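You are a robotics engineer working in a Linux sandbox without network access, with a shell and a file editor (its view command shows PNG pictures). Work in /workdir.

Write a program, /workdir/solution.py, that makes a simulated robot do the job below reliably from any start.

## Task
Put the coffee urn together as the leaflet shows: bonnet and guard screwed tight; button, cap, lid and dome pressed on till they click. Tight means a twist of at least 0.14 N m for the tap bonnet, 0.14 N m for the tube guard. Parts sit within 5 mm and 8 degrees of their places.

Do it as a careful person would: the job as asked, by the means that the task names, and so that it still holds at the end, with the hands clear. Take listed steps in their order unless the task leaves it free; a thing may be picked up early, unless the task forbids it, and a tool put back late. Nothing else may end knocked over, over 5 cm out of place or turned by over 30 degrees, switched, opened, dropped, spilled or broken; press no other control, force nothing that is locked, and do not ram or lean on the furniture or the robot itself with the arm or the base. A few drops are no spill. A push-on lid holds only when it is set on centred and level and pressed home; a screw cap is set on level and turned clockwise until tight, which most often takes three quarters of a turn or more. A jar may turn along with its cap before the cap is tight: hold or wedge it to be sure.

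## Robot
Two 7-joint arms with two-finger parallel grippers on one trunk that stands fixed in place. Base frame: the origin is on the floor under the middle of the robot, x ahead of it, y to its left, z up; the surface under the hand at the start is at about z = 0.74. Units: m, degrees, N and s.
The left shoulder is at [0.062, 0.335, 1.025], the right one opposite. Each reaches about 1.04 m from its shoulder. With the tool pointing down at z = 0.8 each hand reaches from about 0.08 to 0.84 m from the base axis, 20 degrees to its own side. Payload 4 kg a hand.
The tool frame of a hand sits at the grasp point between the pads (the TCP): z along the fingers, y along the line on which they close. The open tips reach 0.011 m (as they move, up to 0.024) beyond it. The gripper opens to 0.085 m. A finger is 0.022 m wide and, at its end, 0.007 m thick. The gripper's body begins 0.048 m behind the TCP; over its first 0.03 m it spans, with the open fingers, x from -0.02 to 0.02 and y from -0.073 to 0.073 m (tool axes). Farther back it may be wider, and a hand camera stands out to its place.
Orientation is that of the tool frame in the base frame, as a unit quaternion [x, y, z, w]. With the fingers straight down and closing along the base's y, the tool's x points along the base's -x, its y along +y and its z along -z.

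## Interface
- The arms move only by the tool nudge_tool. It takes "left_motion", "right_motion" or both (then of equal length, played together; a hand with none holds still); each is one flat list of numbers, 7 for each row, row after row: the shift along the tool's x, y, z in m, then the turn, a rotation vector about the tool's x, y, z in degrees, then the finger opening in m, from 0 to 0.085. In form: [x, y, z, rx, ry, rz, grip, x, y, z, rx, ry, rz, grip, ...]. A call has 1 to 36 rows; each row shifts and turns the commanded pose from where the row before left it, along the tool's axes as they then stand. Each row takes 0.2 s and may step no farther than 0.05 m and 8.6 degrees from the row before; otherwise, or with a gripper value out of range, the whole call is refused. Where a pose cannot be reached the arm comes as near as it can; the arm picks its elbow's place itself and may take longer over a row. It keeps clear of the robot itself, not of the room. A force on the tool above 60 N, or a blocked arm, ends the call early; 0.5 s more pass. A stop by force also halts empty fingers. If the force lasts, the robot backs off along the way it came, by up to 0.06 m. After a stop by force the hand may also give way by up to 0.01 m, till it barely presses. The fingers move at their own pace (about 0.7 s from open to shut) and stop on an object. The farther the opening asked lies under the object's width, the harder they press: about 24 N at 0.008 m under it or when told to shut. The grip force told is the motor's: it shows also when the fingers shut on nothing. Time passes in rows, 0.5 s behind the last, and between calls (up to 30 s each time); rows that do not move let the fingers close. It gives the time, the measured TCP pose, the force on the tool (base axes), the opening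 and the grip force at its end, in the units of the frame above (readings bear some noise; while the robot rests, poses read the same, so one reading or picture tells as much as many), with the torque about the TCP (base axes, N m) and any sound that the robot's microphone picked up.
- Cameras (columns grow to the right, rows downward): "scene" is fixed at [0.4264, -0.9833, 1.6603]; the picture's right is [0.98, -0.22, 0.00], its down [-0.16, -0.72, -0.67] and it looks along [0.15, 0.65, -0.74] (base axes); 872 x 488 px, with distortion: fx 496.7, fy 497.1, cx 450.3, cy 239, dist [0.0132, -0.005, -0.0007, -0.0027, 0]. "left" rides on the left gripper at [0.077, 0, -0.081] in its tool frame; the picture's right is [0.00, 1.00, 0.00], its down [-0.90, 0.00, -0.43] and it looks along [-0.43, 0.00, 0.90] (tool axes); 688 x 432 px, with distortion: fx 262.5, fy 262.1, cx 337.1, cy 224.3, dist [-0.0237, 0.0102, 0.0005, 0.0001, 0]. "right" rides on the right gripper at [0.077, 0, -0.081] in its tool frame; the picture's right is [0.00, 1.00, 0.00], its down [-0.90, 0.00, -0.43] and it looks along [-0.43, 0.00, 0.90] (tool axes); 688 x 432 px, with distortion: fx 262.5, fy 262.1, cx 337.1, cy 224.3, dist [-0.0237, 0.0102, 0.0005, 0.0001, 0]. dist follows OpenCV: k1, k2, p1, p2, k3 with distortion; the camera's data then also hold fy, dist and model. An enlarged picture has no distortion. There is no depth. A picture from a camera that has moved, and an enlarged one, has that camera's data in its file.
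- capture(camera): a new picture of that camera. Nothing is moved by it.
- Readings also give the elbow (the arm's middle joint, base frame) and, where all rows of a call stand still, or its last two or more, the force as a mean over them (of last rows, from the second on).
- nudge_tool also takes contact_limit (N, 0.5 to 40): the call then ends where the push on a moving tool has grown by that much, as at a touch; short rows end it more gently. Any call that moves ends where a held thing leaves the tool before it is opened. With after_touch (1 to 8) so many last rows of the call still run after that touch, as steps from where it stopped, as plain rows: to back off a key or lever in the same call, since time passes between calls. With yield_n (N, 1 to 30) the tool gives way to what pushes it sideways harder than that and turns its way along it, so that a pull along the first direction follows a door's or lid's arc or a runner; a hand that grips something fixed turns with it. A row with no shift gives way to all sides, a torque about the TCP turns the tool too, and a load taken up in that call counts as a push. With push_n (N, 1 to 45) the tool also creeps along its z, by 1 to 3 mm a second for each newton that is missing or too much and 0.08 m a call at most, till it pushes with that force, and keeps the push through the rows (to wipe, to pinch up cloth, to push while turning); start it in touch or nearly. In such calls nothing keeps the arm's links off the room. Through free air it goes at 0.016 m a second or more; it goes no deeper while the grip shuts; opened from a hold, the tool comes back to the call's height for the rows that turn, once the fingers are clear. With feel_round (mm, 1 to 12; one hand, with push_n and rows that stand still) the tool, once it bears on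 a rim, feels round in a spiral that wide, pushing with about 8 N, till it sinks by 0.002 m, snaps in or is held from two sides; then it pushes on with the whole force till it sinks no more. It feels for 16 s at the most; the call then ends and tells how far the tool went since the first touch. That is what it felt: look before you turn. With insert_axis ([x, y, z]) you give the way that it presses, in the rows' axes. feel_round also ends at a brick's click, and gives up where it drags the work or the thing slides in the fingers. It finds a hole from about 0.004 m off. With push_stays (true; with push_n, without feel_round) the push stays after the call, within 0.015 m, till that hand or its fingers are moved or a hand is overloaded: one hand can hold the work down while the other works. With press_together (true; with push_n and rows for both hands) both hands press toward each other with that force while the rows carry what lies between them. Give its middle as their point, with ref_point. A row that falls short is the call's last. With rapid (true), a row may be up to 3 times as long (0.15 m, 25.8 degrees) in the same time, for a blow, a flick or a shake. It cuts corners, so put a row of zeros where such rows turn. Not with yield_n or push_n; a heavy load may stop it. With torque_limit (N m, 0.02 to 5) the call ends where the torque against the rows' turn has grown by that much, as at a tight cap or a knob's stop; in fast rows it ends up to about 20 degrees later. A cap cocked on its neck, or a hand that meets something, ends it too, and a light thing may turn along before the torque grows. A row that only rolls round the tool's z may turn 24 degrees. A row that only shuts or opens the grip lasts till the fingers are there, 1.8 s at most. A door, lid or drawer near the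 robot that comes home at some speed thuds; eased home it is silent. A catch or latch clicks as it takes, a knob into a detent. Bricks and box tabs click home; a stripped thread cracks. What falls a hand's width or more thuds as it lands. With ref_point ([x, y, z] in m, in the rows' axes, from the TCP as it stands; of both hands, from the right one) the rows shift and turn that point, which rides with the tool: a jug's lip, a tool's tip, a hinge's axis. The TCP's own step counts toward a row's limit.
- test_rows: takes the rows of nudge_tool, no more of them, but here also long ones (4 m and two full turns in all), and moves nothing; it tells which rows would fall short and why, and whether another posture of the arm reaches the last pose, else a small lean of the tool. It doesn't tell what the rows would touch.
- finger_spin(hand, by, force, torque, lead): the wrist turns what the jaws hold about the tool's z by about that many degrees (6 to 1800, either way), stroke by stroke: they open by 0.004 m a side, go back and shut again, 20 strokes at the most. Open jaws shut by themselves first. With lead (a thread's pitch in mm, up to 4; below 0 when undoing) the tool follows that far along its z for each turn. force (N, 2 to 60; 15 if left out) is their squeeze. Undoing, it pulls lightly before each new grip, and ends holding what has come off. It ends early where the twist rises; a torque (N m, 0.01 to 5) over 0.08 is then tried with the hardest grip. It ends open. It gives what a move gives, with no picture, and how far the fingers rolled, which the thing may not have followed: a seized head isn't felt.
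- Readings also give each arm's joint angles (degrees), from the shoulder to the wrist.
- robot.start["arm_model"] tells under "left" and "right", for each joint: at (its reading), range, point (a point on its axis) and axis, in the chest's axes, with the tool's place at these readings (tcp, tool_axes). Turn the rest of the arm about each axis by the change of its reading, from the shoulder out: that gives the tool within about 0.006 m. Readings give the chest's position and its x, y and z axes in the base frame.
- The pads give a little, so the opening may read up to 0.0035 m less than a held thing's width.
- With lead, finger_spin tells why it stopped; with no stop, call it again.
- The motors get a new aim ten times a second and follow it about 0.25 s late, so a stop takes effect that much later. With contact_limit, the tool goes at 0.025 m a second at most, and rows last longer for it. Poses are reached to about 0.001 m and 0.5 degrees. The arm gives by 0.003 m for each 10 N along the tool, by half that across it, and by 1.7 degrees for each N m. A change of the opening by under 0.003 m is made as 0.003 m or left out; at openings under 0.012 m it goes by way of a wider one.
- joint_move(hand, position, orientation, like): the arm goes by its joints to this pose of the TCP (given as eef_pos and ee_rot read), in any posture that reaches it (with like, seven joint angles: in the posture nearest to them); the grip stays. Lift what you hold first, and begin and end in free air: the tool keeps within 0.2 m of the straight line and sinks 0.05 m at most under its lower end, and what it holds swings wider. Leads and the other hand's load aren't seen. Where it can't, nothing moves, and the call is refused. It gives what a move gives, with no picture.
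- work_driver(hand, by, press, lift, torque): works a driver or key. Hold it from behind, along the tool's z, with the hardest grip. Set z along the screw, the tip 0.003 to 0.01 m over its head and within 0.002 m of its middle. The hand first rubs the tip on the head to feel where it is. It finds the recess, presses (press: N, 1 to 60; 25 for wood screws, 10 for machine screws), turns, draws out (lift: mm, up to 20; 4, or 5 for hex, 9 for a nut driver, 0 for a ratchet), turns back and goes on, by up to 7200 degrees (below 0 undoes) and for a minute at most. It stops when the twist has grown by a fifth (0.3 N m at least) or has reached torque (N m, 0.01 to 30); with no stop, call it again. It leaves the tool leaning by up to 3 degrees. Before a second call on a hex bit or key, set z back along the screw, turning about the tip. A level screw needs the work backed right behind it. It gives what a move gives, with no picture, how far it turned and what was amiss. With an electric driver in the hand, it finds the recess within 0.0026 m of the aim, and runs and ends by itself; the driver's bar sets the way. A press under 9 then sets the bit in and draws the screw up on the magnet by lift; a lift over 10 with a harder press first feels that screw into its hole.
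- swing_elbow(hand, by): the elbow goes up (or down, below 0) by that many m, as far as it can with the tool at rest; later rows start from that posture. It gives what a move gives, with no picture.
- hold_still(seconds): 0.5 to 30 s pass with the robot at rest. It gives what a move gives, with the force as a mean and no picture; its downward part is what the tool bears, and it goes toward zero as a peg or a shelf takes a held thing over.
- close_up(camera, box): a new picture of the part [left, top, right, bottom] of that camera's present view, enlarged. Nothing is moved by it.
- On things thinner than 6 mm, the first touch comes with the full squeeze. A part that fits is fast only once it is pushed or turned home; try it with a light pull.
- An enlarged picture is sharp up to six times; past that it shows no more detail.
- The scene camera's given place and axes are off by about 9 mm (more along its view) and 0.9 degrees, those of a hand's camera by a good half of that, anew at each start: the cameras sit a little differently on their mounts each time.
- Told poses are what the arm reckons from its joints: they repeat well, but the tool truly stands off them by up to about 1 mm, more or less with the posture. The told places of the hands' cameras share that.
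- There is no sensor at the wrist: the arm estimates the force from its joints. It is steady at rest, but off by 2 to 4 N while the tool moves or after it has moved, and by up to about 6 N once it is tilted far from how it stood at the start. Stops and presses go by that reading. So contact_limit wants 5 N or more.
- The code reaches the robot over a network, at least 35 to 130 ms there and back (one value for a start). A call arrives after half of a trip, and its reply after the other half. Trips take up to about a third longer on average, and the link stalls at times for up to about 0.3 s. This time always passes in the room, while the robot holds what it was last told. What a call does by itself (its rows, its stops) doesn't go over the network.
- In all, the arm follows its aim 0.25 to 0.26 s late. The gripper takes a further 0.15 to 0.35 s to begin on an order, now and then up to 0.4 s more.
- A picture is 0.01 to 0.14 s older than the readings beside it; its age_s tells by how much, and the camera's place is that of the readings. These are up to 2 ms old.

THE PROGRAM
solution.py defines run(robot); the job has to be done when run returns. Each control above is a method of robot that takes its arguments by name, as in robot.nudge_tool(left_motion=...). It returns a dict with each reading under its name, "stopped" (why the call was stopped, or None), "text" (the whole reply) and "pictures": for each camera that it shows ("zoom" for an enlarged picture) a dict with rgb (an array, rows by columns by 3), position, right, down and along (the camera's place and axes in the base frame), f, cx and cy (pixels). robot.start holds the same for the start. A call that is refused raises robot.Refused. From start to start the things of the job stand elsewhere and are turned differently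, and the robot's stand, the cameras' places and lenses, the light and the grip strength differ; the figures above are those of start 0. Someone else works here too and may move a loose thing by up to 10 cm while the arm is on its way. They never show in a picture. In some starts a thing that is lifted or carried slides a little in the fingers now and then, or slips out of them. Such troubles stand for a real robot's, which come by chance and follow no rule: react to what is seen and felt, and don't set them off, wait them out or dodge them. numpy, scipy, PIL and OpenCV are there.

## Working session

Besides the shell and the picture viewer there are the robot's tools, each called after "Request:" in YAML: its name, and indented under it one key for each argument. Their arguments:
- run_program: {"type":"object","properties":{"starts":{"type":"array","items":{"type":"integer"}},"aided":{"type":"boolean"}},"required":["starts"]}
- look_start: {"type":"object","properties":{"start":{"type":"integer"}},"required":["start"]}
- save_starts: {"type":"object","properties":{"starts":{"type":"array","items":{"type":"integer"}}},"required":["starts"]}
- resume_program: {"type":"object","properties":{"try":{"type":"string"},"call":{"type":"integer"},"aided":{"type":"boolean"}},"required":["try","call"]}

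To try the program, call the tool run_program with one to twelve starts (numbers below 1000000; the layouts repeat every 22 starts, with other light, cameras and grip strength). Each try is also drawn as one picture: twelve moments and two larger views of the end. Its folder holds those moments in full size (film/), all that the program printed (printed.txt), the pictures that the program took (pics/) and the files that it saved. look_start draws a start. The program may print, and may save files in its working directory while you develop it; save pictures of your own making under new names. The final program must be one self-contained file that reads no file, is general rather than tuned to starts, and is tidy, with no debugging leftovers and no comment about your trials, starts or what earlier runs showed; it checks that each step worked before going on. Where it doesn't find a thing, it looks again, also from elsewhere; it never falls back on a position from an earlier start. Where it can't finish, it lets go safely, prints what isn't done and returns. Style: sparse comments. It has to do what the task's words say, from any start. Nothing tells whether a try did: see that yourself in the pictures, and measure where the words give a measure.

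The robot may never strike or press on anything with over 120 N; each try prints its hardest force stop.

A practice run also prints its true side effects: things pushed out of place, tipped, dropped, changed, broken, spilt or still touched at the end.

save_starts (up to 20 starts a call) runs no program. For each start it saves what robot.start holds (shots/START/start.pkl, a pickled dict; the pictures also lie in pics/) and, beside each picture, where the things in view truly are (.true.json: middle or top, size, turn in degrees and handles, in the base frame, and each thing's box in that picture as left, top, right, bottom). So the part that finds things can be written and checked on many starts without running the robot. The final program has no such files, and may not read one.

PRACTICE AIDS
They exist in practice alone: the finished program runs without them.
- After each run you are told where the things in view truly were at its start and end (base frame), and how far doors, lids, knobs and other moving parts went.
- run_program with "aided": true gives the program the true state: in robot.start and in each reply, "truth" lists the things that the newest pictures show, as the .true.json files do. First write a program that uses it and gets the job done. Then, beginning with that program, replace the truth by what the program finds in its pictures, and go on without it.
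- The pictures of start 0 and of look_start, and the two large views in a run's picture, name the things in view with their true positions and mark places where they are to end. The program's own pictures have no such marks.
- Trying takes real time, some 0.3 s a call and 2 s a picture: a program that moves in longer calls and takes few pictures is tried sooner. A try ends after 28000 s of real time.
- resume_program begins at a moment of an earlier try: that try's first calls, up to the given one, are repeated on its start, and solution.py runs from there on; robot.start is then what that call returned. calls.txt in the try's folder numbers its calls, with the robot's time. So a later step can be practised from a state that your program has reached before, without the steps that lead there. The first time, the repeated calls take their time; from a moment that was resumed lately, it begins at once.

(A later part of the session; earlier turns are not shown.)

View /workdir/w/m1.png

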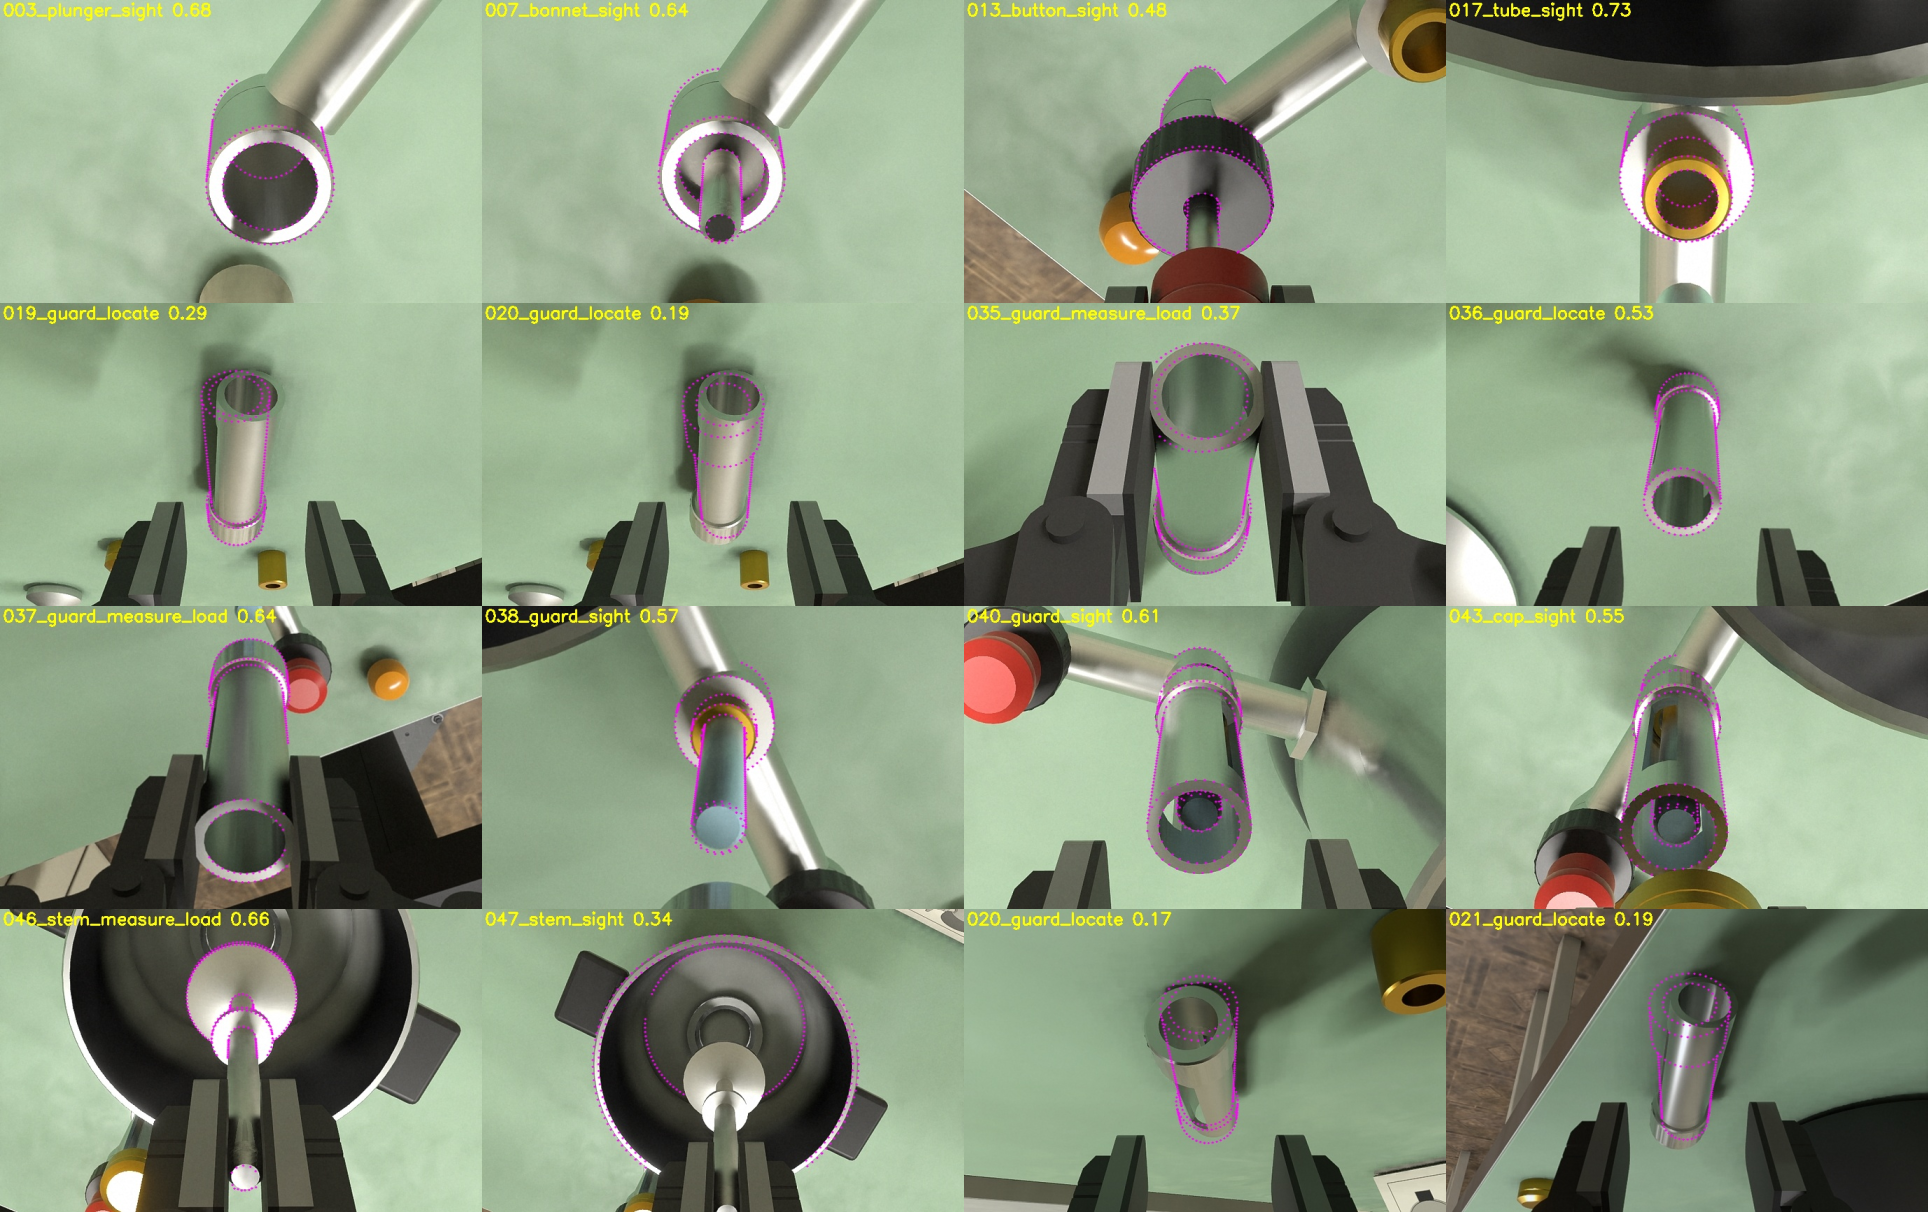

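```bash
cd /workdir && wc -l src/*.py && cat src/a_geometry.py src/b_parts.py
```

```text
  259 src/a_geometry.py
   71 src/b_parts.py
  353 src/c_vision.py
  148 src/d_arm.py
  208 src/e_plan.py
  337 src/f_job.py
 1376 total
"""Puts the coffee urn together in the leaflet's order, guided by the two hand cameras.

A hand pose is [x, y, z, yaw, tilt]: yaw is the bearing of the hand's camera side, and a
positive tilt leans the fingers toward that side. Profiles and heights over the table are in mm.
"""
import re
from contextlib import suppress
from functools import cached_property, lru_cache
from itertools import product

import cv2
import numpy as np
from scipy.sparse.csgraph import dijkstra
from scipy.spatial.transform import Rotation

MM = 0.001
TABLE = 0.74
UP = np.array([0.0, 0.0, 1.0])
GAP = 3 * MM
FINGERTIP = 0.0235
UPPER_ARM, FOREARM, WRIST = 0.4208, 0.3143, 0.3095


class Setback(Exception):
    """A step went wrong in a way that a fresh attempt may mend."""


# ---------------------------------------------------------------- geometry

def norm(v):
    return np.sqrt((v * v).sum(-1))


def unit(v):
    return v / np.maximum(norm(v), 1e-12)[..., None]


def wrap(degrees):
    return (degrees + 180) % 360 - 180


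def heading(degrees):
    a = np.radians(degrees)
    return np.stack([np.cos(a), np.sin(a), 0 * a], -1)


def bearing(v):
    return np.degrees(np.arctan2(v[..., 1], v[..., 0]))


def turn(vector):
    return cv2.Rodrigues(np.asarray(vector, float))[0]


def leaning(yaw, lean):
    """The unit vector that leans from the vertical toward a bearing."""
    return heading(yaw) * np.sin(np.radians(lean)) + UP * np.cos(np.radians(lean))


def axes_along(axis):
    return turn(heading(bearing(axis) + 90) * np.arccos(np.clip(axis[2], -1, 1)))


def frames(poses):
    """The tool's axes, as columns, for hand poses."""
    ahead, tilt = heading(poses[..., 3]), np.radians(poses[..., 4:])
    x, z = ahead * np.cos(tilt) + UP * np.sin(tilt), ahead * np.sin(tilt) - UP * np.cos(tilt)
    return np.stack([x, np.cross(z, x), z], -1)


def shifted(pose, by):
    return pose + np.r_[by, 0, 0]


def between(a, b, step, angle):
    """Evenly spaced poses after a, up to b."""
    count = int(max(norm(b[:3] - a[:3]) / step, norm(b[3:] - a[3:]) / angle)) + 1
    return a + (b - a) * (np.arange(count)[:, None] + 1) / count


def grid(*ranges):
    return np.stack(np.meshgrid(*ranges, indexing='ij'), -1).reshape(-1, len(ranges))


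class Shape:
    """A solid of revolution; its (radius, height) profile runs with the material on its left."""
    CELL, PAD = 0.0005, 0.04

    def __init__(self, profile, colour='steel'):
        self.profile, self.colour = np.array(profile, float) * MM, colour
        self.radius, self.height = self.profile.max(0)
        self.sides = np.diff(self.profile, axis=0)
        self.normals = unit(self.sides)[:, ::-1] * [1, -1]
        size = np.int32(np.array([self.height + 2 * self.PAD, self.radius + self.PAD]) / self.CELL)
        outside = np.ones(size, np.uint8)
        cv2.fillPoly(outside, [np.int32(np.round((self.profile + [0, self.PAD]) / self.CELL))], 0)
        self.field = cv2.distanceTransform(outside, cv2.DIST_L2, 5) * self.CELL

    def distance(self, points):
        rows = np.clip((points[..., 2] + self.PAD) / self.CELL + 0.5, 0, self.field.shape[0] - 1)
        columns = np.minimum(norm(points[..., :2]) / self.CELL + 0.5, self.field.shape[1] - 1)
        return self.field[rows.astype(int), columns.astype(int)]

    def surface(self, count):
        """Points spread evenly over the outer faces, with their normals."""
        share = (np.arange(12) + 0.5) / 12
        spots = (self.profile[:-1, None] + self.sides[:, None] * share[:, None]).reshape(-1, 2)
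        outer = (self.normals[:, 0] > -0.5) | (self.profile[1:, 0] > 0.03)
        area = np.cumsum(spots[:, 0] * np.repeat(norm(self.sides) * outer, 12))
        chosen = np.searchsorted(area, (np.arange(count) + 0.5) / count * area[-1])
        out, normals = heading(np.arange(count) * 137.508), self.normals[chosen // 12]
        return out * spots[chosen, :1] + UP * spots[chosen, 1:], out * normals[:, :1] + UP * normals[:, 1:]

    def halo(self, gap):
        """Points just outside the convex hull, with their normals."""
        normals = np.array([leaning(a + 11 * (b % 2), b) for a, b in grid(range(0, 360, 22), range(15, 180, 25))])
        reach = np.c_[norm(normals[:, :2]), normals[:, 2]] @ self.profile.T
        corner = self.profile[(reach + np.random.default_rng(0).uniform(0, 3 * MM, reach.shape)).argmax(1)]
        return heading(bearing(normals)) * corner[:, :1] + UP * corner[:, 1:] + normals * gap, normals

    def hides(self, points, eye):
        """Whether the solid lies between each point and the eye."""
        ray = unit(eye - points)
        rise = np.where(np.abs(ray[:, 2:]) < 1e-3, 1e-3, ray[:, 2:])
        (r, z), (dr, dz) = self.profile[:-1].T, self.sides.T
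        t, dt = (z - points[:, 2:]) / rise, dz / rise
        x, y = points[:, :1] + t * ray[:, :1], points[:, 1:2] + t * ray[:, 1:2]
        dx, dy = dt * ray[:, :1], dt * ray[:, 1:2]
        a, b, c = dx * dx + dy * dy - dr * dr + 1e-18, x * dx + y * dy - r * dr, x * x + y * y - r * r
        square = b * b - a * c
        hit = False
        for sign in (-1, 1):
            u = (sign * np.sqrt(np.maximum(square, 0)) - b) / a
            hit = hit | ((square > 0) & (u >= 0) & (u <= 1) & (t + u * dt > 0))
        return hit.any(1)

    def outline(self, eye, step):
        """Points and tangents of the creases and silhouettes that the eye sees."""
        found = []
        for (r, z), below, above in zip(self.profile[1:-1], self.normals, self.normals[1:]):
            out = heading(np.linspace(0, 360, int(np.clip(2 * np.pi * r / step, 12, 160)), endpoint=False))
            points = out * r + UP * z
            first, second = (((eye - points) * (out * n[0] + UP * n[1])).sum(1) > 0 for n in (below, above))
            keep = first != second if below @ above > 0.8 else first | second
            n = unit(below + above)
            found.append(np.c_[points, -out[:, 1], out[:, 0], out[:, 2], out * n[0] + UP * n[1]][keep])
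        for (r, z), side, n in zip(self.profile, self.sides, self.normals):
            graze = (r * n[0] - (eye[2] - z) * n[1]) / (norm(eye[:2]) * n[0] + 1e-12)
            count = int(norm(side) / step)
            if n[0] > 0.2 and abs(graze) < 1 and count:
                share = (np.arange(count)[:, None] + 0.5) / count
                for out in heading(bearing(eye) + np.degrees(np.arccos(graze)) * np.array([-1, 1])):
                    along = out * side[0] + UP * side[1]
                    found.append(np.c_[out * r + UP * z + share * along,
                                       np.tile(np.r_[unit(along), out * n[0] + UP * n[1]], (count, 1))])
        found = np.vstack(found)
        found = found[~self.hides(found[:, :3] + found[:, 6:] * 1e-4, eye)]
        return found[:, :3], found[:, 3:6]

    def rest(self, lean):
        """The height of the base over the table when the axis leans by this much."""
        lean = np.radians(lean)
        return (self.profile[:, 0] * np.sin(lean) - self.profile[:, 1] * np.cos(lean)).max()


class Thing:
    def __init__(self, shape, base=None, axis=UP):
        self.shape, self.base, self.axis = shape, base, axis

    @property
    def centre(self):
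        return self.base + self.axis * self.shape.height / 2

    @property
    def extent(self):
        return np.hypot(self.shape.radius, self.shape.height / 2)

    @property
    def lean(self):
        return np.degrees(np.arccos(np.clip(self.axis[2], -1, 1)))

    def local(self, points):
        return (points - self.base) @ axes_along(self.axis)

    def distance(self, points):
        return self.shape.distance(self.local(points))

    def hides(self, points, eye):
        return self.shape.hides(self.local(points), self.local(eye))

    def hull(self):
        return self.base + self.shape.halo(0)[0] @ axes_along(self.axis).T

    def outline(self, eye, step):
        points, tangents = self.shape.outline(self.local(eye), step)
        axes = axes_along(self.axis)
        return self.base + points @ axes.T, tangents @ axes.T

    def copy(self):
        return Thing(self.shape, self.base.copy(), self.axis.copy())


def stance(thing, yaws):
    """How far the thing's axis leans toward each bearing."""
    return np.degrees(np.arctan2(heading(yaws) @ thing.axis, thing.axis[2]))


def resting(shape, spot, yaw, lean):
    axis = leaning(yaw, lean)
    return Thing(shape, spot - axis * [1, 1, 0] * shape.height / 2 + UP * shape.rest(lean), axis)


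class Leaflet:
    """A card that leans back from its foot; ahead points from the foot to behind it."""
    WIDTH, DEPTH, HEIGHT, SLOPE = 0.42, 0.195, 0.265, 0.577

    def __init__(self, foot, yaw):
        self.foot, self.axes = foot, turn(UP * np.radians(yaw))
        self.centre, self.extent = foot + self.axes @ [self.DEPTH / 2, 0, 0.05], 0.25

    def distance(self, points):
        ahead, side, up = np.moveaxis((points - self.foot) @ self.axes, -1, 0)
        front = (up * self.SLOPE - ahead) / np.hypot(1, self.SLOPE)
        return np.maximum.reduce([front, np.abs(side) - self.WIDTH / 2, ahead - self.DEPTH, up - self.HEIGHT])

    def hull(self):
        section = [(0, 0), (self.DEPTH, 0), (self.HEIGHT * self.SLOPE, self.HEIGHT)]
        corners = np.array([(a, side * self.WIDTH / 2, up) for a, up in section for side in (-1, 1)])
        return self.foot + corners @ self.axes.T


def hand_boxes(opening):
    """The gripper as boxes (low corner, high corner) in the tool frame."""
    inner = opening / 2 / MM
    back = np.interp(opening, [0.03, 0.05, 0.085], [0, 2, 12.5])
    wide = np.interp(opening, [0.03, 0.085], [65, 73])
    finger = [(11, inner, inner + 8, 17 - back, 23.5 - back), (11, inner, inner + 13, -15 - back, 17 - back),
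              (14, inner, inner + 22, -27 - back, -15 - back)]
    for near, far in ((-27, -38), (-38, -49), (-49, -62)):
        finger.append((19, inner, min(wide, np.interp(-far + 2 * back, [25, 70], [inner + 22, wide])), far, near))
    boxes = [((-x, min(s * a, s * b), low), (x, max(s * a, s * b), high))
             for x, a, b, low, high in finger for s in (-1, 1)]
    boxes += [((-20, -30, -62), (20, 30, -48)), ((-22, -wide, -100), (22, wide, -62)),
              ((-38, -38, -140), (38, 38, -85)), ((38, -16, -115), (98, 16, -80)),
              ((-54, -18, -118), (-38, 18, -80)), ((-46, -46, -170), (80, 46, -140)),
              ((-44, -44, -360), (44, 44, -170))]
    return np.array(boxes) * MM


@lru_cache(None)
def hand_points(opening):
    points = []
    for low, high in hand_boxes(opening):
        step = np.interp(-high[2], [0.02, 0.06, 0.17], [0.008, 0.016, 0.035])
        box = grid(*(np.linspace(a, b, int((b - a) / step) + 2) for a, b in zip(low, high)))
        points.append(box[(np.isclose(box, low) | np.isclose(box, high)).any(1)])
    return np.vstack(points)


# ---------------------------------------------------------------- the urn and its parts

BODY = Shape([(0, 0), (77, 0), (71, 55), (70, 55), (70, 202), (71, 202), (71, 205), (68, 205), (68, 50), (0, 50)])
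TAP = Shape([(0, 47), (6, 47), (11.5, 68), (11.5, 104), (8.5, 104), (8.5, 78), (0, 78)])
SOCKET = Shape([(0, 72), (12.5, 72), (12.5, 96), (8, 96), (8, 108), (5.5, 108), (5.5, 96), (0, 96)], 'gold')
PIPE = Shape([(0, 0), (9, 0), (9, 92), (0, 92)])
HANDLE = Shape([(0, 150), (26, 150), (26, 176), (0, 176)], 'black')
HOLDER = Shape([(0, 0), (34, 0), (34, 22), (0, 22)], 'wood')
PARKED_HAND = Shape([(0, 0), (75, 0), (100, 90), (100, 200), (60, 200), (60, 400), (0, 400)])
SITES = {'well': 0.0, 'socket': 0.112, 'tap': 0.172}


class Part(Thing):
    """A part to be fitted at a site of the urn.

    grip: the grip's width, and the fingertips' height on the part.
    heights: where its bottom clears the work, meets its fitting, has surely entered it, and is home.
    lying: how far its axis leans when it lies on its side, if it can.
    """

    def __init__(self, name, colour, profile, grip, site, heights, finish='set', lying=90):
        super().__init__(Shape(profile, colour))
        self.name, self.site, self.finish, self.lying = name, site, finish, lying
        self.width, self.hold = np.array(grip) * MM
        self.clear, self.meet, self.entered, self.seat = TABLE + np.array(heights) * MM
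        self.release = max(self.seat, self.entered - 0.012)
        self.stands = bool(self.shape.radius > self.shape.height / 10)
        self.fitted, self.fallen, self.last_seen = False, False, None

    def gripping(self, thing, poses):
        """The poses, moved to where they grip this part in the thing's place."""
        along, tilt = frames(poses)[..., 2], np.radians(poses[..., 4])
        cosine = -along @ thing.axis
        crossing = self.hold + 0.014 * np.abs(cosine) + 0.011 * np.sqrt(np.maximum(1 - cosine ** 2, 0))
        crossing = np.where(cosine > -0.15, crossing, self.shape.height - crossing)
        tips = thing.base + thing.axis * crossing[..., None] + along * 0.014
        tips[..., 2] = np.maximum(tips[..., 2], TABLE + 0.003 + 0.011 * np.abs(np.sin(tilt)))
        return np.concatenate([tips - along * FINGERTIP, poses[..., 3:]], -1)


def parts_list():
    return [
        Part('plunger', 'steel', [(0, 0), (6.8, 0), (8, 2), (8, 20), (3.5, 20), (3.5, 48), (2.3, 50), (0, 50)],
             (7, 30), 'tap', (104, 104, 81, 78)),
        Part('bonnet', 'black', [(4.2, 15), (4.2, 9), (11.9, 9), (11.9, 0), (15.6, 0), (16.3, 0.6), (16.3, 14.3),
                                 (15.7, 15), (4.2, 15), (4.2, 14)],
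             (32.6, 4), 'tap', (128, 119, 103, 95.5), 'screw'),
        Part('button', 'red', [(0, 10), (3.9, 10), (3.9, 0), (10.4, 0), (11, 0.6), (11, 10), (12, 12), (12, 16),
                               (8, 19), (0, 19)], (24, 5), 'tap', (128, 128, 126, 118), 'press'),
        Part('sight tube', 'blue', [(0, 0), (3.8, 0), (5, 1.5), (5, 84.5), (4.5, 85), (0, 85)],
             (10, 63), 'socket', (108, 108, 99, 96)),
        Part('guard', 'steel', [(8.6, 88), (8.6, 0), (13, 0), (13, 18), (11, 18), (11, 88), (8.6, 88), (8.6, 87)],
             (22, 70), 'socket', (181, 108, 106, 96), 'screw', 91.6),
        Part('cap', 'gold', [(0, 8), (11.5, 8), (11.5, 0), (14.1, 0), (14.7, 0.6), (14.6, 12), (11, 15), (0, 15)],
             (29.2, 3), 'socket', (184, 184, 182.5, 176), 'press'),
        Part('stem', 'steel', [(0, 0), (18.3, 0), (20, 2), (20, 6.7), (4, 15.2), (4, 49), (9, 49), (9, 52), (4, 52),
                               (4, 125.7), (2.5, 128), (0, 128)], (8, 108), 'well', (205, 68, 59, 56), lying=97.6),
        Part('sleeve', 'gold', [(4.6, 20), (4.6, 0), (8.3, 0), (8.85, 0.6), (8.85, 19.4), (8.3, 20), (4.6, 20),
                                (4.6, 19)], (18, 8), 'well', (205, 184, 155, 108)),
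        Part('basket', 'steel', [(4.5, 40), (4.5, 0), (56, 0), (58, 2), (58, 40), (56.7, 40), (56.7, 3), (8, 3),
                                 (8, 40), (4.5, 40), (4.5, 39)], (16, 22), 'well', (205, 184, 132, 128), lying=None),
        Part('spreader', 'steel', [(4.5, 19), (4.5, 0), (58, 0), (58, 3), (9.5, 3), (9.5, 19), (4.5, 19), (4.5, 18)],
             (19.3, 6.5), 'well', (205, 184, 172, 168), lying=None),
        Part('lid', 'steel', [(0, 8), (64, 8), (64, 0), (66.5, 0), (68, 2), (68, 7), (73, 7), (73, 10), (50, 20),
                              (15, 25.3), (15, 40), (8.2, 40), (8.2, 30), (0, 30)],
             (30, 28), 'well', (205, 205, 203.5, 198), 'press', None),
        Part('dome', 'orange', [(0, 0), (6.5, 0), (7.5, 1.5), (7.5, 8), (11.7, 8), (14, 12.3), (14, 22), (11, 28),
                                (0, 28)], (28, 11), 'well', (238, 238, 236, 230), 'press'),
    ]
```

```bash
cd /workdir && cat src/c_vision.py
```

```text
# ---------------------------------------------------------------- vision

# Centre and spread of log(R/G), log(B/G) and log(G), each relative to the table's.
COLOURS = {
    'table': [(0, 0, -0.2), (0.05, 0.07, 0.9)],
    'steel': [(0.18, 0.14, 0.2), (0.055, 0.15, 0.9)],
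    'black': [(0.16, 0.14, -1.7), (0.14, 0.22, 1.0)],
    'paper': [(0.2, 0.04, 0.3), (0.07, 0.13, 0.7)],
    'red': [(1.2, 0.05, -0.7), (0.55, 0.25, 1.2)],
    'orange': [(0.58, -0.8, -0.1), (0.09, 0.45, 0.8)],
    'gold': [(0.36, -1.1, -0.4), (0.1, 0.6, 1.3)],
    'wood': [(0.37, -0.22, -0.2), (0.08, 0.14, 0.8)],
    'blue': [(-0.03, 0.2, 0), (0.07, 0.08, 0.7)],
}
SHADE = {name: index for index, name in enumerate(COLOURS)}


class View:
    """A picture from a hand's camera, or the prospect of one when rgb is None."""

    def __init__(self, arm, lens, position, axes, opening, rgb=None):
        self.arm, self.rgb, self.told = arm, rgb, (lens['position'], lens['axes'])
        self.f, self.middle, self.size = lens['f'], np.array([lens['cx'], lens['cy']]) - 0.5, lens['size']
        self.remount()
        self.open = np.zeros(self.size[::-1], np.uint8)
        self.open[4:-4, 4:-4] = 1
        margin = 1.2 * MM if arm.calibrated else 7 * MM
        for low, high in hand_boxes(opening)[:14]:
            self.cover(position + grid(*zip(low - margin, high + margin)) @ axes.T)

    def remount(self):
        position, axes = self.told
        self.eye, self.axes = position + axes @ self.arm.mount[:3], axes @ turn(self.arm.mount[3:])

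    def project(self, points):
        seen = (points - self.eye) @ self.axes
        return self.f * seen[..., :2] / np.maximum(seen[..., 2:], 0.005) + self.middle

    def cover(self, points):
        corners = np.int32(np.clip(self.project(points), -20000, 20000))
        cv2.fillConvexPoly(self.open, cv2.convexHull(corners), 0)

    def pixels(self, points):
        spots = np.clip(self.project(points) + 0.5, 0, np.array(self.size) - 1).astype(np.int32)
        return spots[..., 1], spots[..., 0]

    def scale(self, point):
        """Metres per pixel."""
        return max((point - self.eye) @ self.axes[:, 2], 0.03) / self.f

    @cached_property
    def shades(self):
        """For each of the colours, how well each pixel matches it."""
        light = np.log(cv2.GaussianBlur(self.rgb.astype(np.float32), (0, 0), 0.7) + 4)
        hue = np.dstack([light[..., 0] - light[..., 1], light[..., 2] - light[..., 1], light[..., 1]])
        green = (hue[..., 0] < -0.05) & (hue[..., 1] < -0.1) & (hue[..., 2] > 4)
        hue -= np.median(hue[green], 0) if green.mean() > 0.02 else np.float32([-0.14, -0.23, 5])
        misfit = [np.maximum.reduce([np.abs(channel - m) / s for channel, m, s in zip(cv2.split(hue), *colour)])
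                  for colour in COLOURS.values()]
        return np.exp(-2 * np.maximum(np.array(misfit) - 0.8, 0) ** 2).astype(np.float16)

    @cached_property
    def slopes(self):
        lab = cv2.cvtColor(self.rgb.astype(np.float32) / 255, cv2.COLOR_RGB2Lab) * np.float32([1, 1.5, 1.5])
        lab = cv2.GaussianBlur(lab, (0, 0), 0.9)
        return cv2.Sobel(lab, -1, 1, 0) / 8, cv2.Sobel(lab, -1, 0, 1) / 8

    @cached_property
    def grain(self):
        """The direction of edges, as doubled angles, whatever their strength."""
        x, y = self.slopes
        xx, xy, yy = (x * x).sum(2), (x * y).sum(2), (y * y).sum(2)
        return cv2.GaussianBlur(np.dstack([xx - yy, 2 * xy]) / (xx + yy + 2)[..., None], (0, 0), 1.3)

    def outline(self, things, others=(), spacing=5):
        """The visible edge points of things, their image normals, and the share that is visible."""
        step = spacing * self.scale(things[0].centre)
        points, tangents, own = [], [], 0
        for thing in things:
            p, t = thing.outline(self.eye, step)
            keep = np.ones(len(p), bool)
            for other in things:
                if other is not thing:
                    keep &= ~other.hides(p + unit(self.eye - p) * MM, self.eye)
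            points.append(p[keep])
            tangents.append(t[keep])
        points, tangents = np.vstack(points), np.vstack(tangents)
        keep = self.open[self.pixels(points)] > 0
        sight = unit(things[0].centre - self.eye)
        for other in others:
            if norm(np.cross(other.centre - self.eye, sight)) < other.extent + things[0].extent:
                keep &= ~other.hides(points + unit(self.eye - points) * MM, self.eye)
        points, tangents = points[keep], tangents[keep]
        along = unit(self.project(points + tangents * 1e-4) - self.project(points))
        return points, along[:, ::-1] * [1, -1], keep.mean()

    def edges(self, spots, normals, window):
        """The offset to the likeliest edge along each normal, in pixels, and its weight."""
        steps = np.arange(-window - 0.5, window + 0.6, 0.5)
        line = np.float32(spots[:, None] + normals[:, None] * steps[:, None])
        x, y = (cv2.remap(s, line, None, cv2.INTER_CUBIC, borderMode=cv2.BORDER_REPLICATE) for s in self.slopes)
        nx, ny = normals[:, None, :1], normals[:, None, 1:]
        across, along = norm(x * nx + y * ny), norm(x * ny - y * nx)[:, 1:-1]
        before, peak, after = across[:, :-2], across[:, 1:-1], across[:, 2:]
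        merit = (peak > before) * (peak >= after) * (peak > 2 * along) * (peak > 0.6) * peak / (peak + 3)
        best = np.arange(len(spots)), (merit * np.exp(-(steps[1:-1] / window) ** 2)).argmax(1)
        before, peak, after = before[best], peak[best], after[best]
        offset = steps[1:-1][best[1]] + 0.25 * (before - after) / np.minimum(before - 2 * peak + after, -1e-9)
        return np.where(merit[best] > 0, offset, 0), (merit[best] > 0) * peak / (peak + 1.5)

    def likely_shifts(self, points, normals, reach, count):
        """Image shifts, within reach, that lay an outline on edges of the right direction; and how well."""
        radius = max(2, int(reach / self.scale(points.mean(0))))
        steps = np.arange(-radius, radius + 1, 1 + radius // 35)
        shifts, thin = grid(steps, steps), slice(None, None, 1 + len(points) // 200)
        nx, ny = normals[thin].T
        grain = cv2.remap(self.grain, np.float32(self.project(points[thin]) + shifts[:, None]), None, cv2.INTER_LINEAR)
        score = np.float32((grain[..., 0] * (nx * nx - ny * ny) + grain[..., 1] * 2 * nx * ny).mean(1))
        peaks = np.flatnonzero(score == cv2.dilate(score.reshape(len(steps), -1), np.ones((5, 5))).ravel())
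        return shifts[peaks[np.argsort(-score[peaks])[:count]]], score.max()

    def pull(self, points, normals):
        """How far each point's image moves along its normal per metre that the point moves."""
        seen = (points - self.eye) @ self.axes
        inward = -(normals * seen[:, :2]).sum(1) / seen[:, 2]
        return np.c_[normals, inward] @ self.axes.T * self.f / seen[:, 2:]


def robust_solve(slopes, offsets, weights, drift, tolerance):
    """A step, in units of each unknown's prior spread, that outliers do not sway."""
    step, w = np.zeros(len(drift)), weights
    for _ in range(6):
        step = np.linalg.solve(slopes.T @ (slopes * w[:, None]) + np.eye(len(drift)), slopes.T @ (offsets * w) - drift)
        w = weights / (1 + ((offsets - slopes @ step) / tolerance) ** 2)
    return step


def fit(view, things, freedom, others=(), reach=0.0, pivot=None):
    """Copies of things, moved together onto the picture's edges, and the quality of that fit.

    Each row of freedom is a shift and a turn about the pivot, as large as its expected spread.
    """
    freedom, pivot = np.array(freedom, float), things[0].centre if pivot is None else pivot
    points, normals, _ = view.outline(things, others)
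    if len(points) < 12:
        return things, 0.0
    size = view.scale(things[0].centre)
    tolerance = 0.5 + 0.15 * MM / size

    def moved(amount):
        motion = amount @ freedom
        spin = turn(motion[3:])
        return [Thing(t.shape, pivot + motion[:3] + spin @ (t.base - pivot), spin @ t.axis) for t in things]

    def slopes(p, n):
        pull = view.pull(p, n)
        return np.c_[pull, np.cross(p - pivot, pull)] @ freedom.T

    starts = [np.zeros(len(freedom))]
    for shift in view.likely_shifts(points, normals, reach, 3)[0] if reach else ():
        weights = np.full(len(points), 20 / len(points))
        starts.append(robust_solve(slopes(points, normals), normals @ shift, weights, starts[0], 10))
    best = things, 0.0
    for amount in starts:
        for window in (5, 4, 3, 2, 2):
            p, n, _ = view.outline(moved(amount), others)
            if len(p) < max(12, len(points) / 3):
                break
            offsets, weights = view.edges(view.project(p), n, window)
            quality = (weights * np.exp(-(offsets / (1.5 * tolerance)) ** 2)).mean()
            weights = weights * 20 / len(p) / tolerance ** 2
            amount = amount + robust_solve(slopes(p, n), offsets, weights, amount, tolerance)
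        else:
            if quality > best[1] + 0.01:
                best = moved(amount), quality
    return best


def calibrate(arms, views, things):
    """Adjusts the cameras' mounts and the things' places so that all views agree."""
    spread = np.r_[np.tile([4 * MM] * 3 + [0.008] * 3, len(arms)), [10 * MM] * 2 * len(things)]
    drift = np.zeros(len(spread))
    for window in (None, None, 3, 2.5, 2, 2):
        slopes, offsets, weights = [], [], []
        for view, (index, thing) in product(views, enumerate(things)):
            if not view.open[view.pixels(thing.centre)]:
                continue
            points, normals, share = view.outline([thing], spacing=3)
            if share < 0.7 or len(points) < 12:
                continue
            if window:
                offset, weight = view.edges(view.project(points), normals, window)
            else:
                reach = 0.005 if drift.any() else 0.013
                offset, weight = normals @ view.likely_shifts(points, normals, reach, 1)[0][0], np.ones(len(points))
            pull, slope = view.pull(points, normals), np.zeros((len(points), len(spread)))
            camera, own = 6 * arms.index(view.arm), 6 * len(arms) + 2 * index
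            slope[:, camera:camera + 3] = -pull @ view.axes
            slope[:, camera + 3:camera + 6] = -np.cross(points - view.eye, pull) @ view.axes
            slope[:, own:own + 2] = pull[:, :2]
            slopes.append(slope * spread)
            offsets.append(offset)
            weights.append(weight * 12 / len(points))
        step = robust_solve(np.vstack(slopes), np.concatenate(offsets), np.concatenate(weights), drift,
                            0.6 if window else 1.5)
        drift += step
        change = step * spread
        for arm, motion in zip(arms, change[:6 * len(arms)].reshape(-1, 6)):
            arm.mount, arm.calibrated = arm.mount + motion, True
        for thing, motion in zip(things, change[6 * len(arms):].reshape(-1, 2)):
            thing.base = thing.base + np.r_[motion, 0]
        for view in views:
            view.remount()


def colour_match(views, points, colour):
    """The mean match to a colour of each set of points, over the views that show them."""
    total, count = 0, 3.0
    for view in views:
        rows, columns = view.pixels(points)
        shown = view.open[rows, columns]
        total = total + (view.shades[SHADE[colour], rows, columns] * shown).sum(-1, dtype=np.float32)
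        count = count + shown.sum(-1)
    return total / count


def likeness(view, shape, axis, bases):
    """How much the picture looks like the shape, alone on the table, at each base; and if it is in view."""
    axes = axes_along(axis)
    toward = unit(view.eye - bases - axis * shape.height / 2)
    points, normals = (v @ axes.T for v in shape.surface(90))
    facing = toward @ normals.T
    weight = np.maximum(facing, 0)
    if shape.colour == 'steel':
        weight *= np.where(2 * facing * normals[:, 2] > toward[:, 2:], 1, 0.15)  # else it mirrors the table
    rows, columns = view.pixels(bases[:, None] + points)
    shown = weight * view.open[rows, columns]
    inside = (shown * view.shades[SHADE[shape.colour], rows, columns]).sum(1) / (shown.sum(1) + 1e-6)
    visible = shown.sum(1) > 0.7 * weight.sum(1)
    points, normals = (v @ axes.T for v in shape.halo(2 * MM + 1.5 * view.scale(bases.mean(0))))
    rows, columns = view.pixels(bases[:, None] + points)
    shown = np.exp(-(toward @ normals.T / 0.25) ** 2) * view.open[rows, columns]
    around = np.maximum(view.shades[0, rows, columns], 0.4 * (1 - view.shades[SHADE[shape.colour], rows, columns]))
    return inside * ((shown * around).sum(1) / (shown.sum(1) + 1e-6)) ** 2, visible


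def edge_match(views, thing, slack):
    """The mean match of a thing's outline to the edges near it, over the views that show it."""
    scores = []
    for view in views:
        if view.open[view.pixels(thing.centre)]:
            points, normals, share = view.outline([thing], spacing=3)
            if share > 0.6 and len(points) > 11:
                scores.append(max(0, view.likely_shifts(points, normals, slack, 1)[1]))
    return sum(scores) / (len(scores) + 0.5)


def scan(views, shape, leans, area, slack, known=(), lift=0.0):
    """The best guesses at where the shape stands or lies in an area, as (score, thing)."""
    step = np.clip(shape.radius / 5, 3 * MM, 6 * MM)
    xs, ys = np.arange(area[0], area[1], step), np.arange(area[2], area[3], step)
    cells = grid(xs, ys, [TABLE + lift])
    anchor = shape.surface(60)[0][:, 2].mean()

    def widened(values, by):
        kernel = np.ones((2 * int(by / step + 0.5) + 1,) * 2, np.uint8)
        return cv2.dilate(np.float32(values).reshape(len(xs), -1), kernel).ravel()

    vacant = np.all([thing.distance(cells + UP * 3 * MM) > shape.radius / 2 for thing in known], 0)
    guesses = []
    for lean in leans:
        centres = cells + UP * (shape.rest(lean) + anchor * np.cos(np.radians(lean)))
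        hint = widened(colour_match(views, centres[:, None], shape.colour), slack + shape.radius / 2) * vacant
        seeds = np.argsort(-hint)[:min(4000, (hint > 0.08).sum())]
        for yaw in range(0, 360, 15 if shape.height > 0.04 else 30) if 0 < lean < 180 else (0,):
            axis = leaning(yaw, lean)
            bases, total, count = centres - axis * anchor, 0, np.full(len(cells), 0.7)
            for view in views:
                some = seeds[view.open[view.pixels(centres[seeds])] > 0]
                if len(some):
                    score, shown = np.zeros(len(cells)), np.zeros(len(cells), bool)
                    score[some], shown[some] = likeness(view, shape, axis, bases[some])
                    total = total + (0.7 * widened(score * shown, slack) + 0.3 * score) * shown
                    count += shown
            score = total / count
            for _ in range(4):
                best = score.argmax()
                guesses.append((score[best], Thing(shape, bases[best], axis)))
                score[norm(cells - cells[best]) < shape.radius + 0.015] = 0
    guesses = sorted(guesses, key=lambda guess: -guess[0])[:8 + 8 * len(leans)]
    guesses = [(score * edge_match(views, thing, slack + step), thing) for score, thing in guesses if score > 0.05]
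    return sorted(guesses, key=lambda guess: -guess[0])


def find_table(views):
    """The table's top as (near, far, right, left)."""
    xs, ys = np.arange(0.2, 1.3, 0.005), np.arange(-1.1, 0.9, 0.005)
    cells = np.c_[grid(xs, ys), np.full(len(xs) * len(ys), TABLE)]
    green = np.uint8(colour_match(views, cells[:, None], 'table') > 0.2).reshape(len(xs), -1)
    _, labels, sizes, _ = cv2.connectedComponentsWithStats(cv2.morphologyEx(green, cv2.MORPH_OPEN, np.ones((7, 7))))
    if len(sizes) < 2:
        raise Setback('the table is not in view')
    top = cells[labels.ravel() == 1 + sizes[1:, cv2.CC_STAT_AREA].argmax()]
    return np.percentile(top[:, :2], [0.5, 99.5], axis=0).T.ravel()


def find_urn(views, area):
    """The urn's foot, from its black base, its dark inside and its rim; and how sure that is."""
    feet = grid(np.arange(area[0] + 0.06, area[1] - 0.06, 0.005), np.arange(area[2], area[3], 0.005), [TABLE])
    ring = heading(np.arange(0, 360, 15.0))
    dark = (colour_match(views, feet[:, None] + ring[::3] * 0.065 + UP * 0.02, 'black')
            * colour_match(views, feet[:, None] + ring[::3] * 0.055 + UP * 0.205, 'black'))
    keep = np.argsort(-dark)[:3000]
    feet, score, count = feet[keep], 0, 20.0
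    for view in views:
        rim = feet[:, None] + ring * 0.07 + UP * 0.205
        along = unit(view.project(rim + np.cross(UP, ring) * 1e-4) - view.project(rim))
        rows, columns = view.pixels(rim)
        grain, shown = cv2.GaussianBlur(view.grain, (0, 0), 4)[rows, columns], view.open[rows, columns]
        match = grain[..., 0] * (along[..., 1] ** 2 - along[..., 0] ** 2) - grain[..., 1] * 2 * along.prod(-1)
        score, count = score + (match * shown).sum(1), count + shown.sum(1)
    score = score / count * np.sqrt(dark[keep])
    return feet[score.argmax()], score.max()


def tap_bearing(views, foot):
    yaws = np.arange(0.0, 360)
    ahead, side = heading(yaws)[:, None], heading(yaws + 90)[:, None]
    pad = grid([-0.013, 0, 0.013], [-0.097, -0.085, 0.085, 0.097])
    handles = foot + ahead * pad[:, :1] + side * pad[:, 1:] + UP * 0.168
    socket = foot + ahead * SITES['socket'] + heading(np.arange(0, 360, 60.0)) * 0.005 + UP * 0.102
    pipe = foot + ahead * np.linspace(0.13, 0.18, 8)[:, None] + UP * 0.087
    return yaws[(colour_match(views, handles, 'black') + colour_match(views, socket, 'gold')
                 + colour_match(views, pipe, 'steel')).argmax()]


def find_leaflet(views, area):
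    """The leaflet, from paper just inside its face's edges and table just outside them."""
    across, up = np.linspace(-1, 1, 7) * (Leaflet.WIDTH / 2 - 0.012), np.linspace(0.01, 0.2, 5)
    face = np.array([(z * Leaflet.SLOPE, y, z) for y in across for z in up if z < 0.02 or abs(y) > 0.19])
    beside = np.array([(-0.012, y, 0) for y in across] + [(0.012, y, 0) for y in across[[0, -1]] * 1.12] * 2)
    best = 0, None
    feet = grid(np.arange(area[0] + 0.2, area[1] - 0.12, 0.012), np.arange(area[2], area[3], 0.012), [TABLE])
    feet = feet[colour_match(views, feet[:, None] + face[face[:, 1] == 0] + [0.02, 0, 0.035], 'paper') > 0.15]
    for yaw in range(-60, 61, 4) if len(feet) else ():
        axes = turn(UP * np.radians(yaw))
        score = (colour_match(views, feet[:, None] + face @ axes.T, 'paper')
                 * colour_match(views, feet[:, None] + beside @ axes.T, 'table'))
        if score.max() > best[0]:
            best = score.max(), Leaflet(feet[score.argmax()], yaw)
    return best
```

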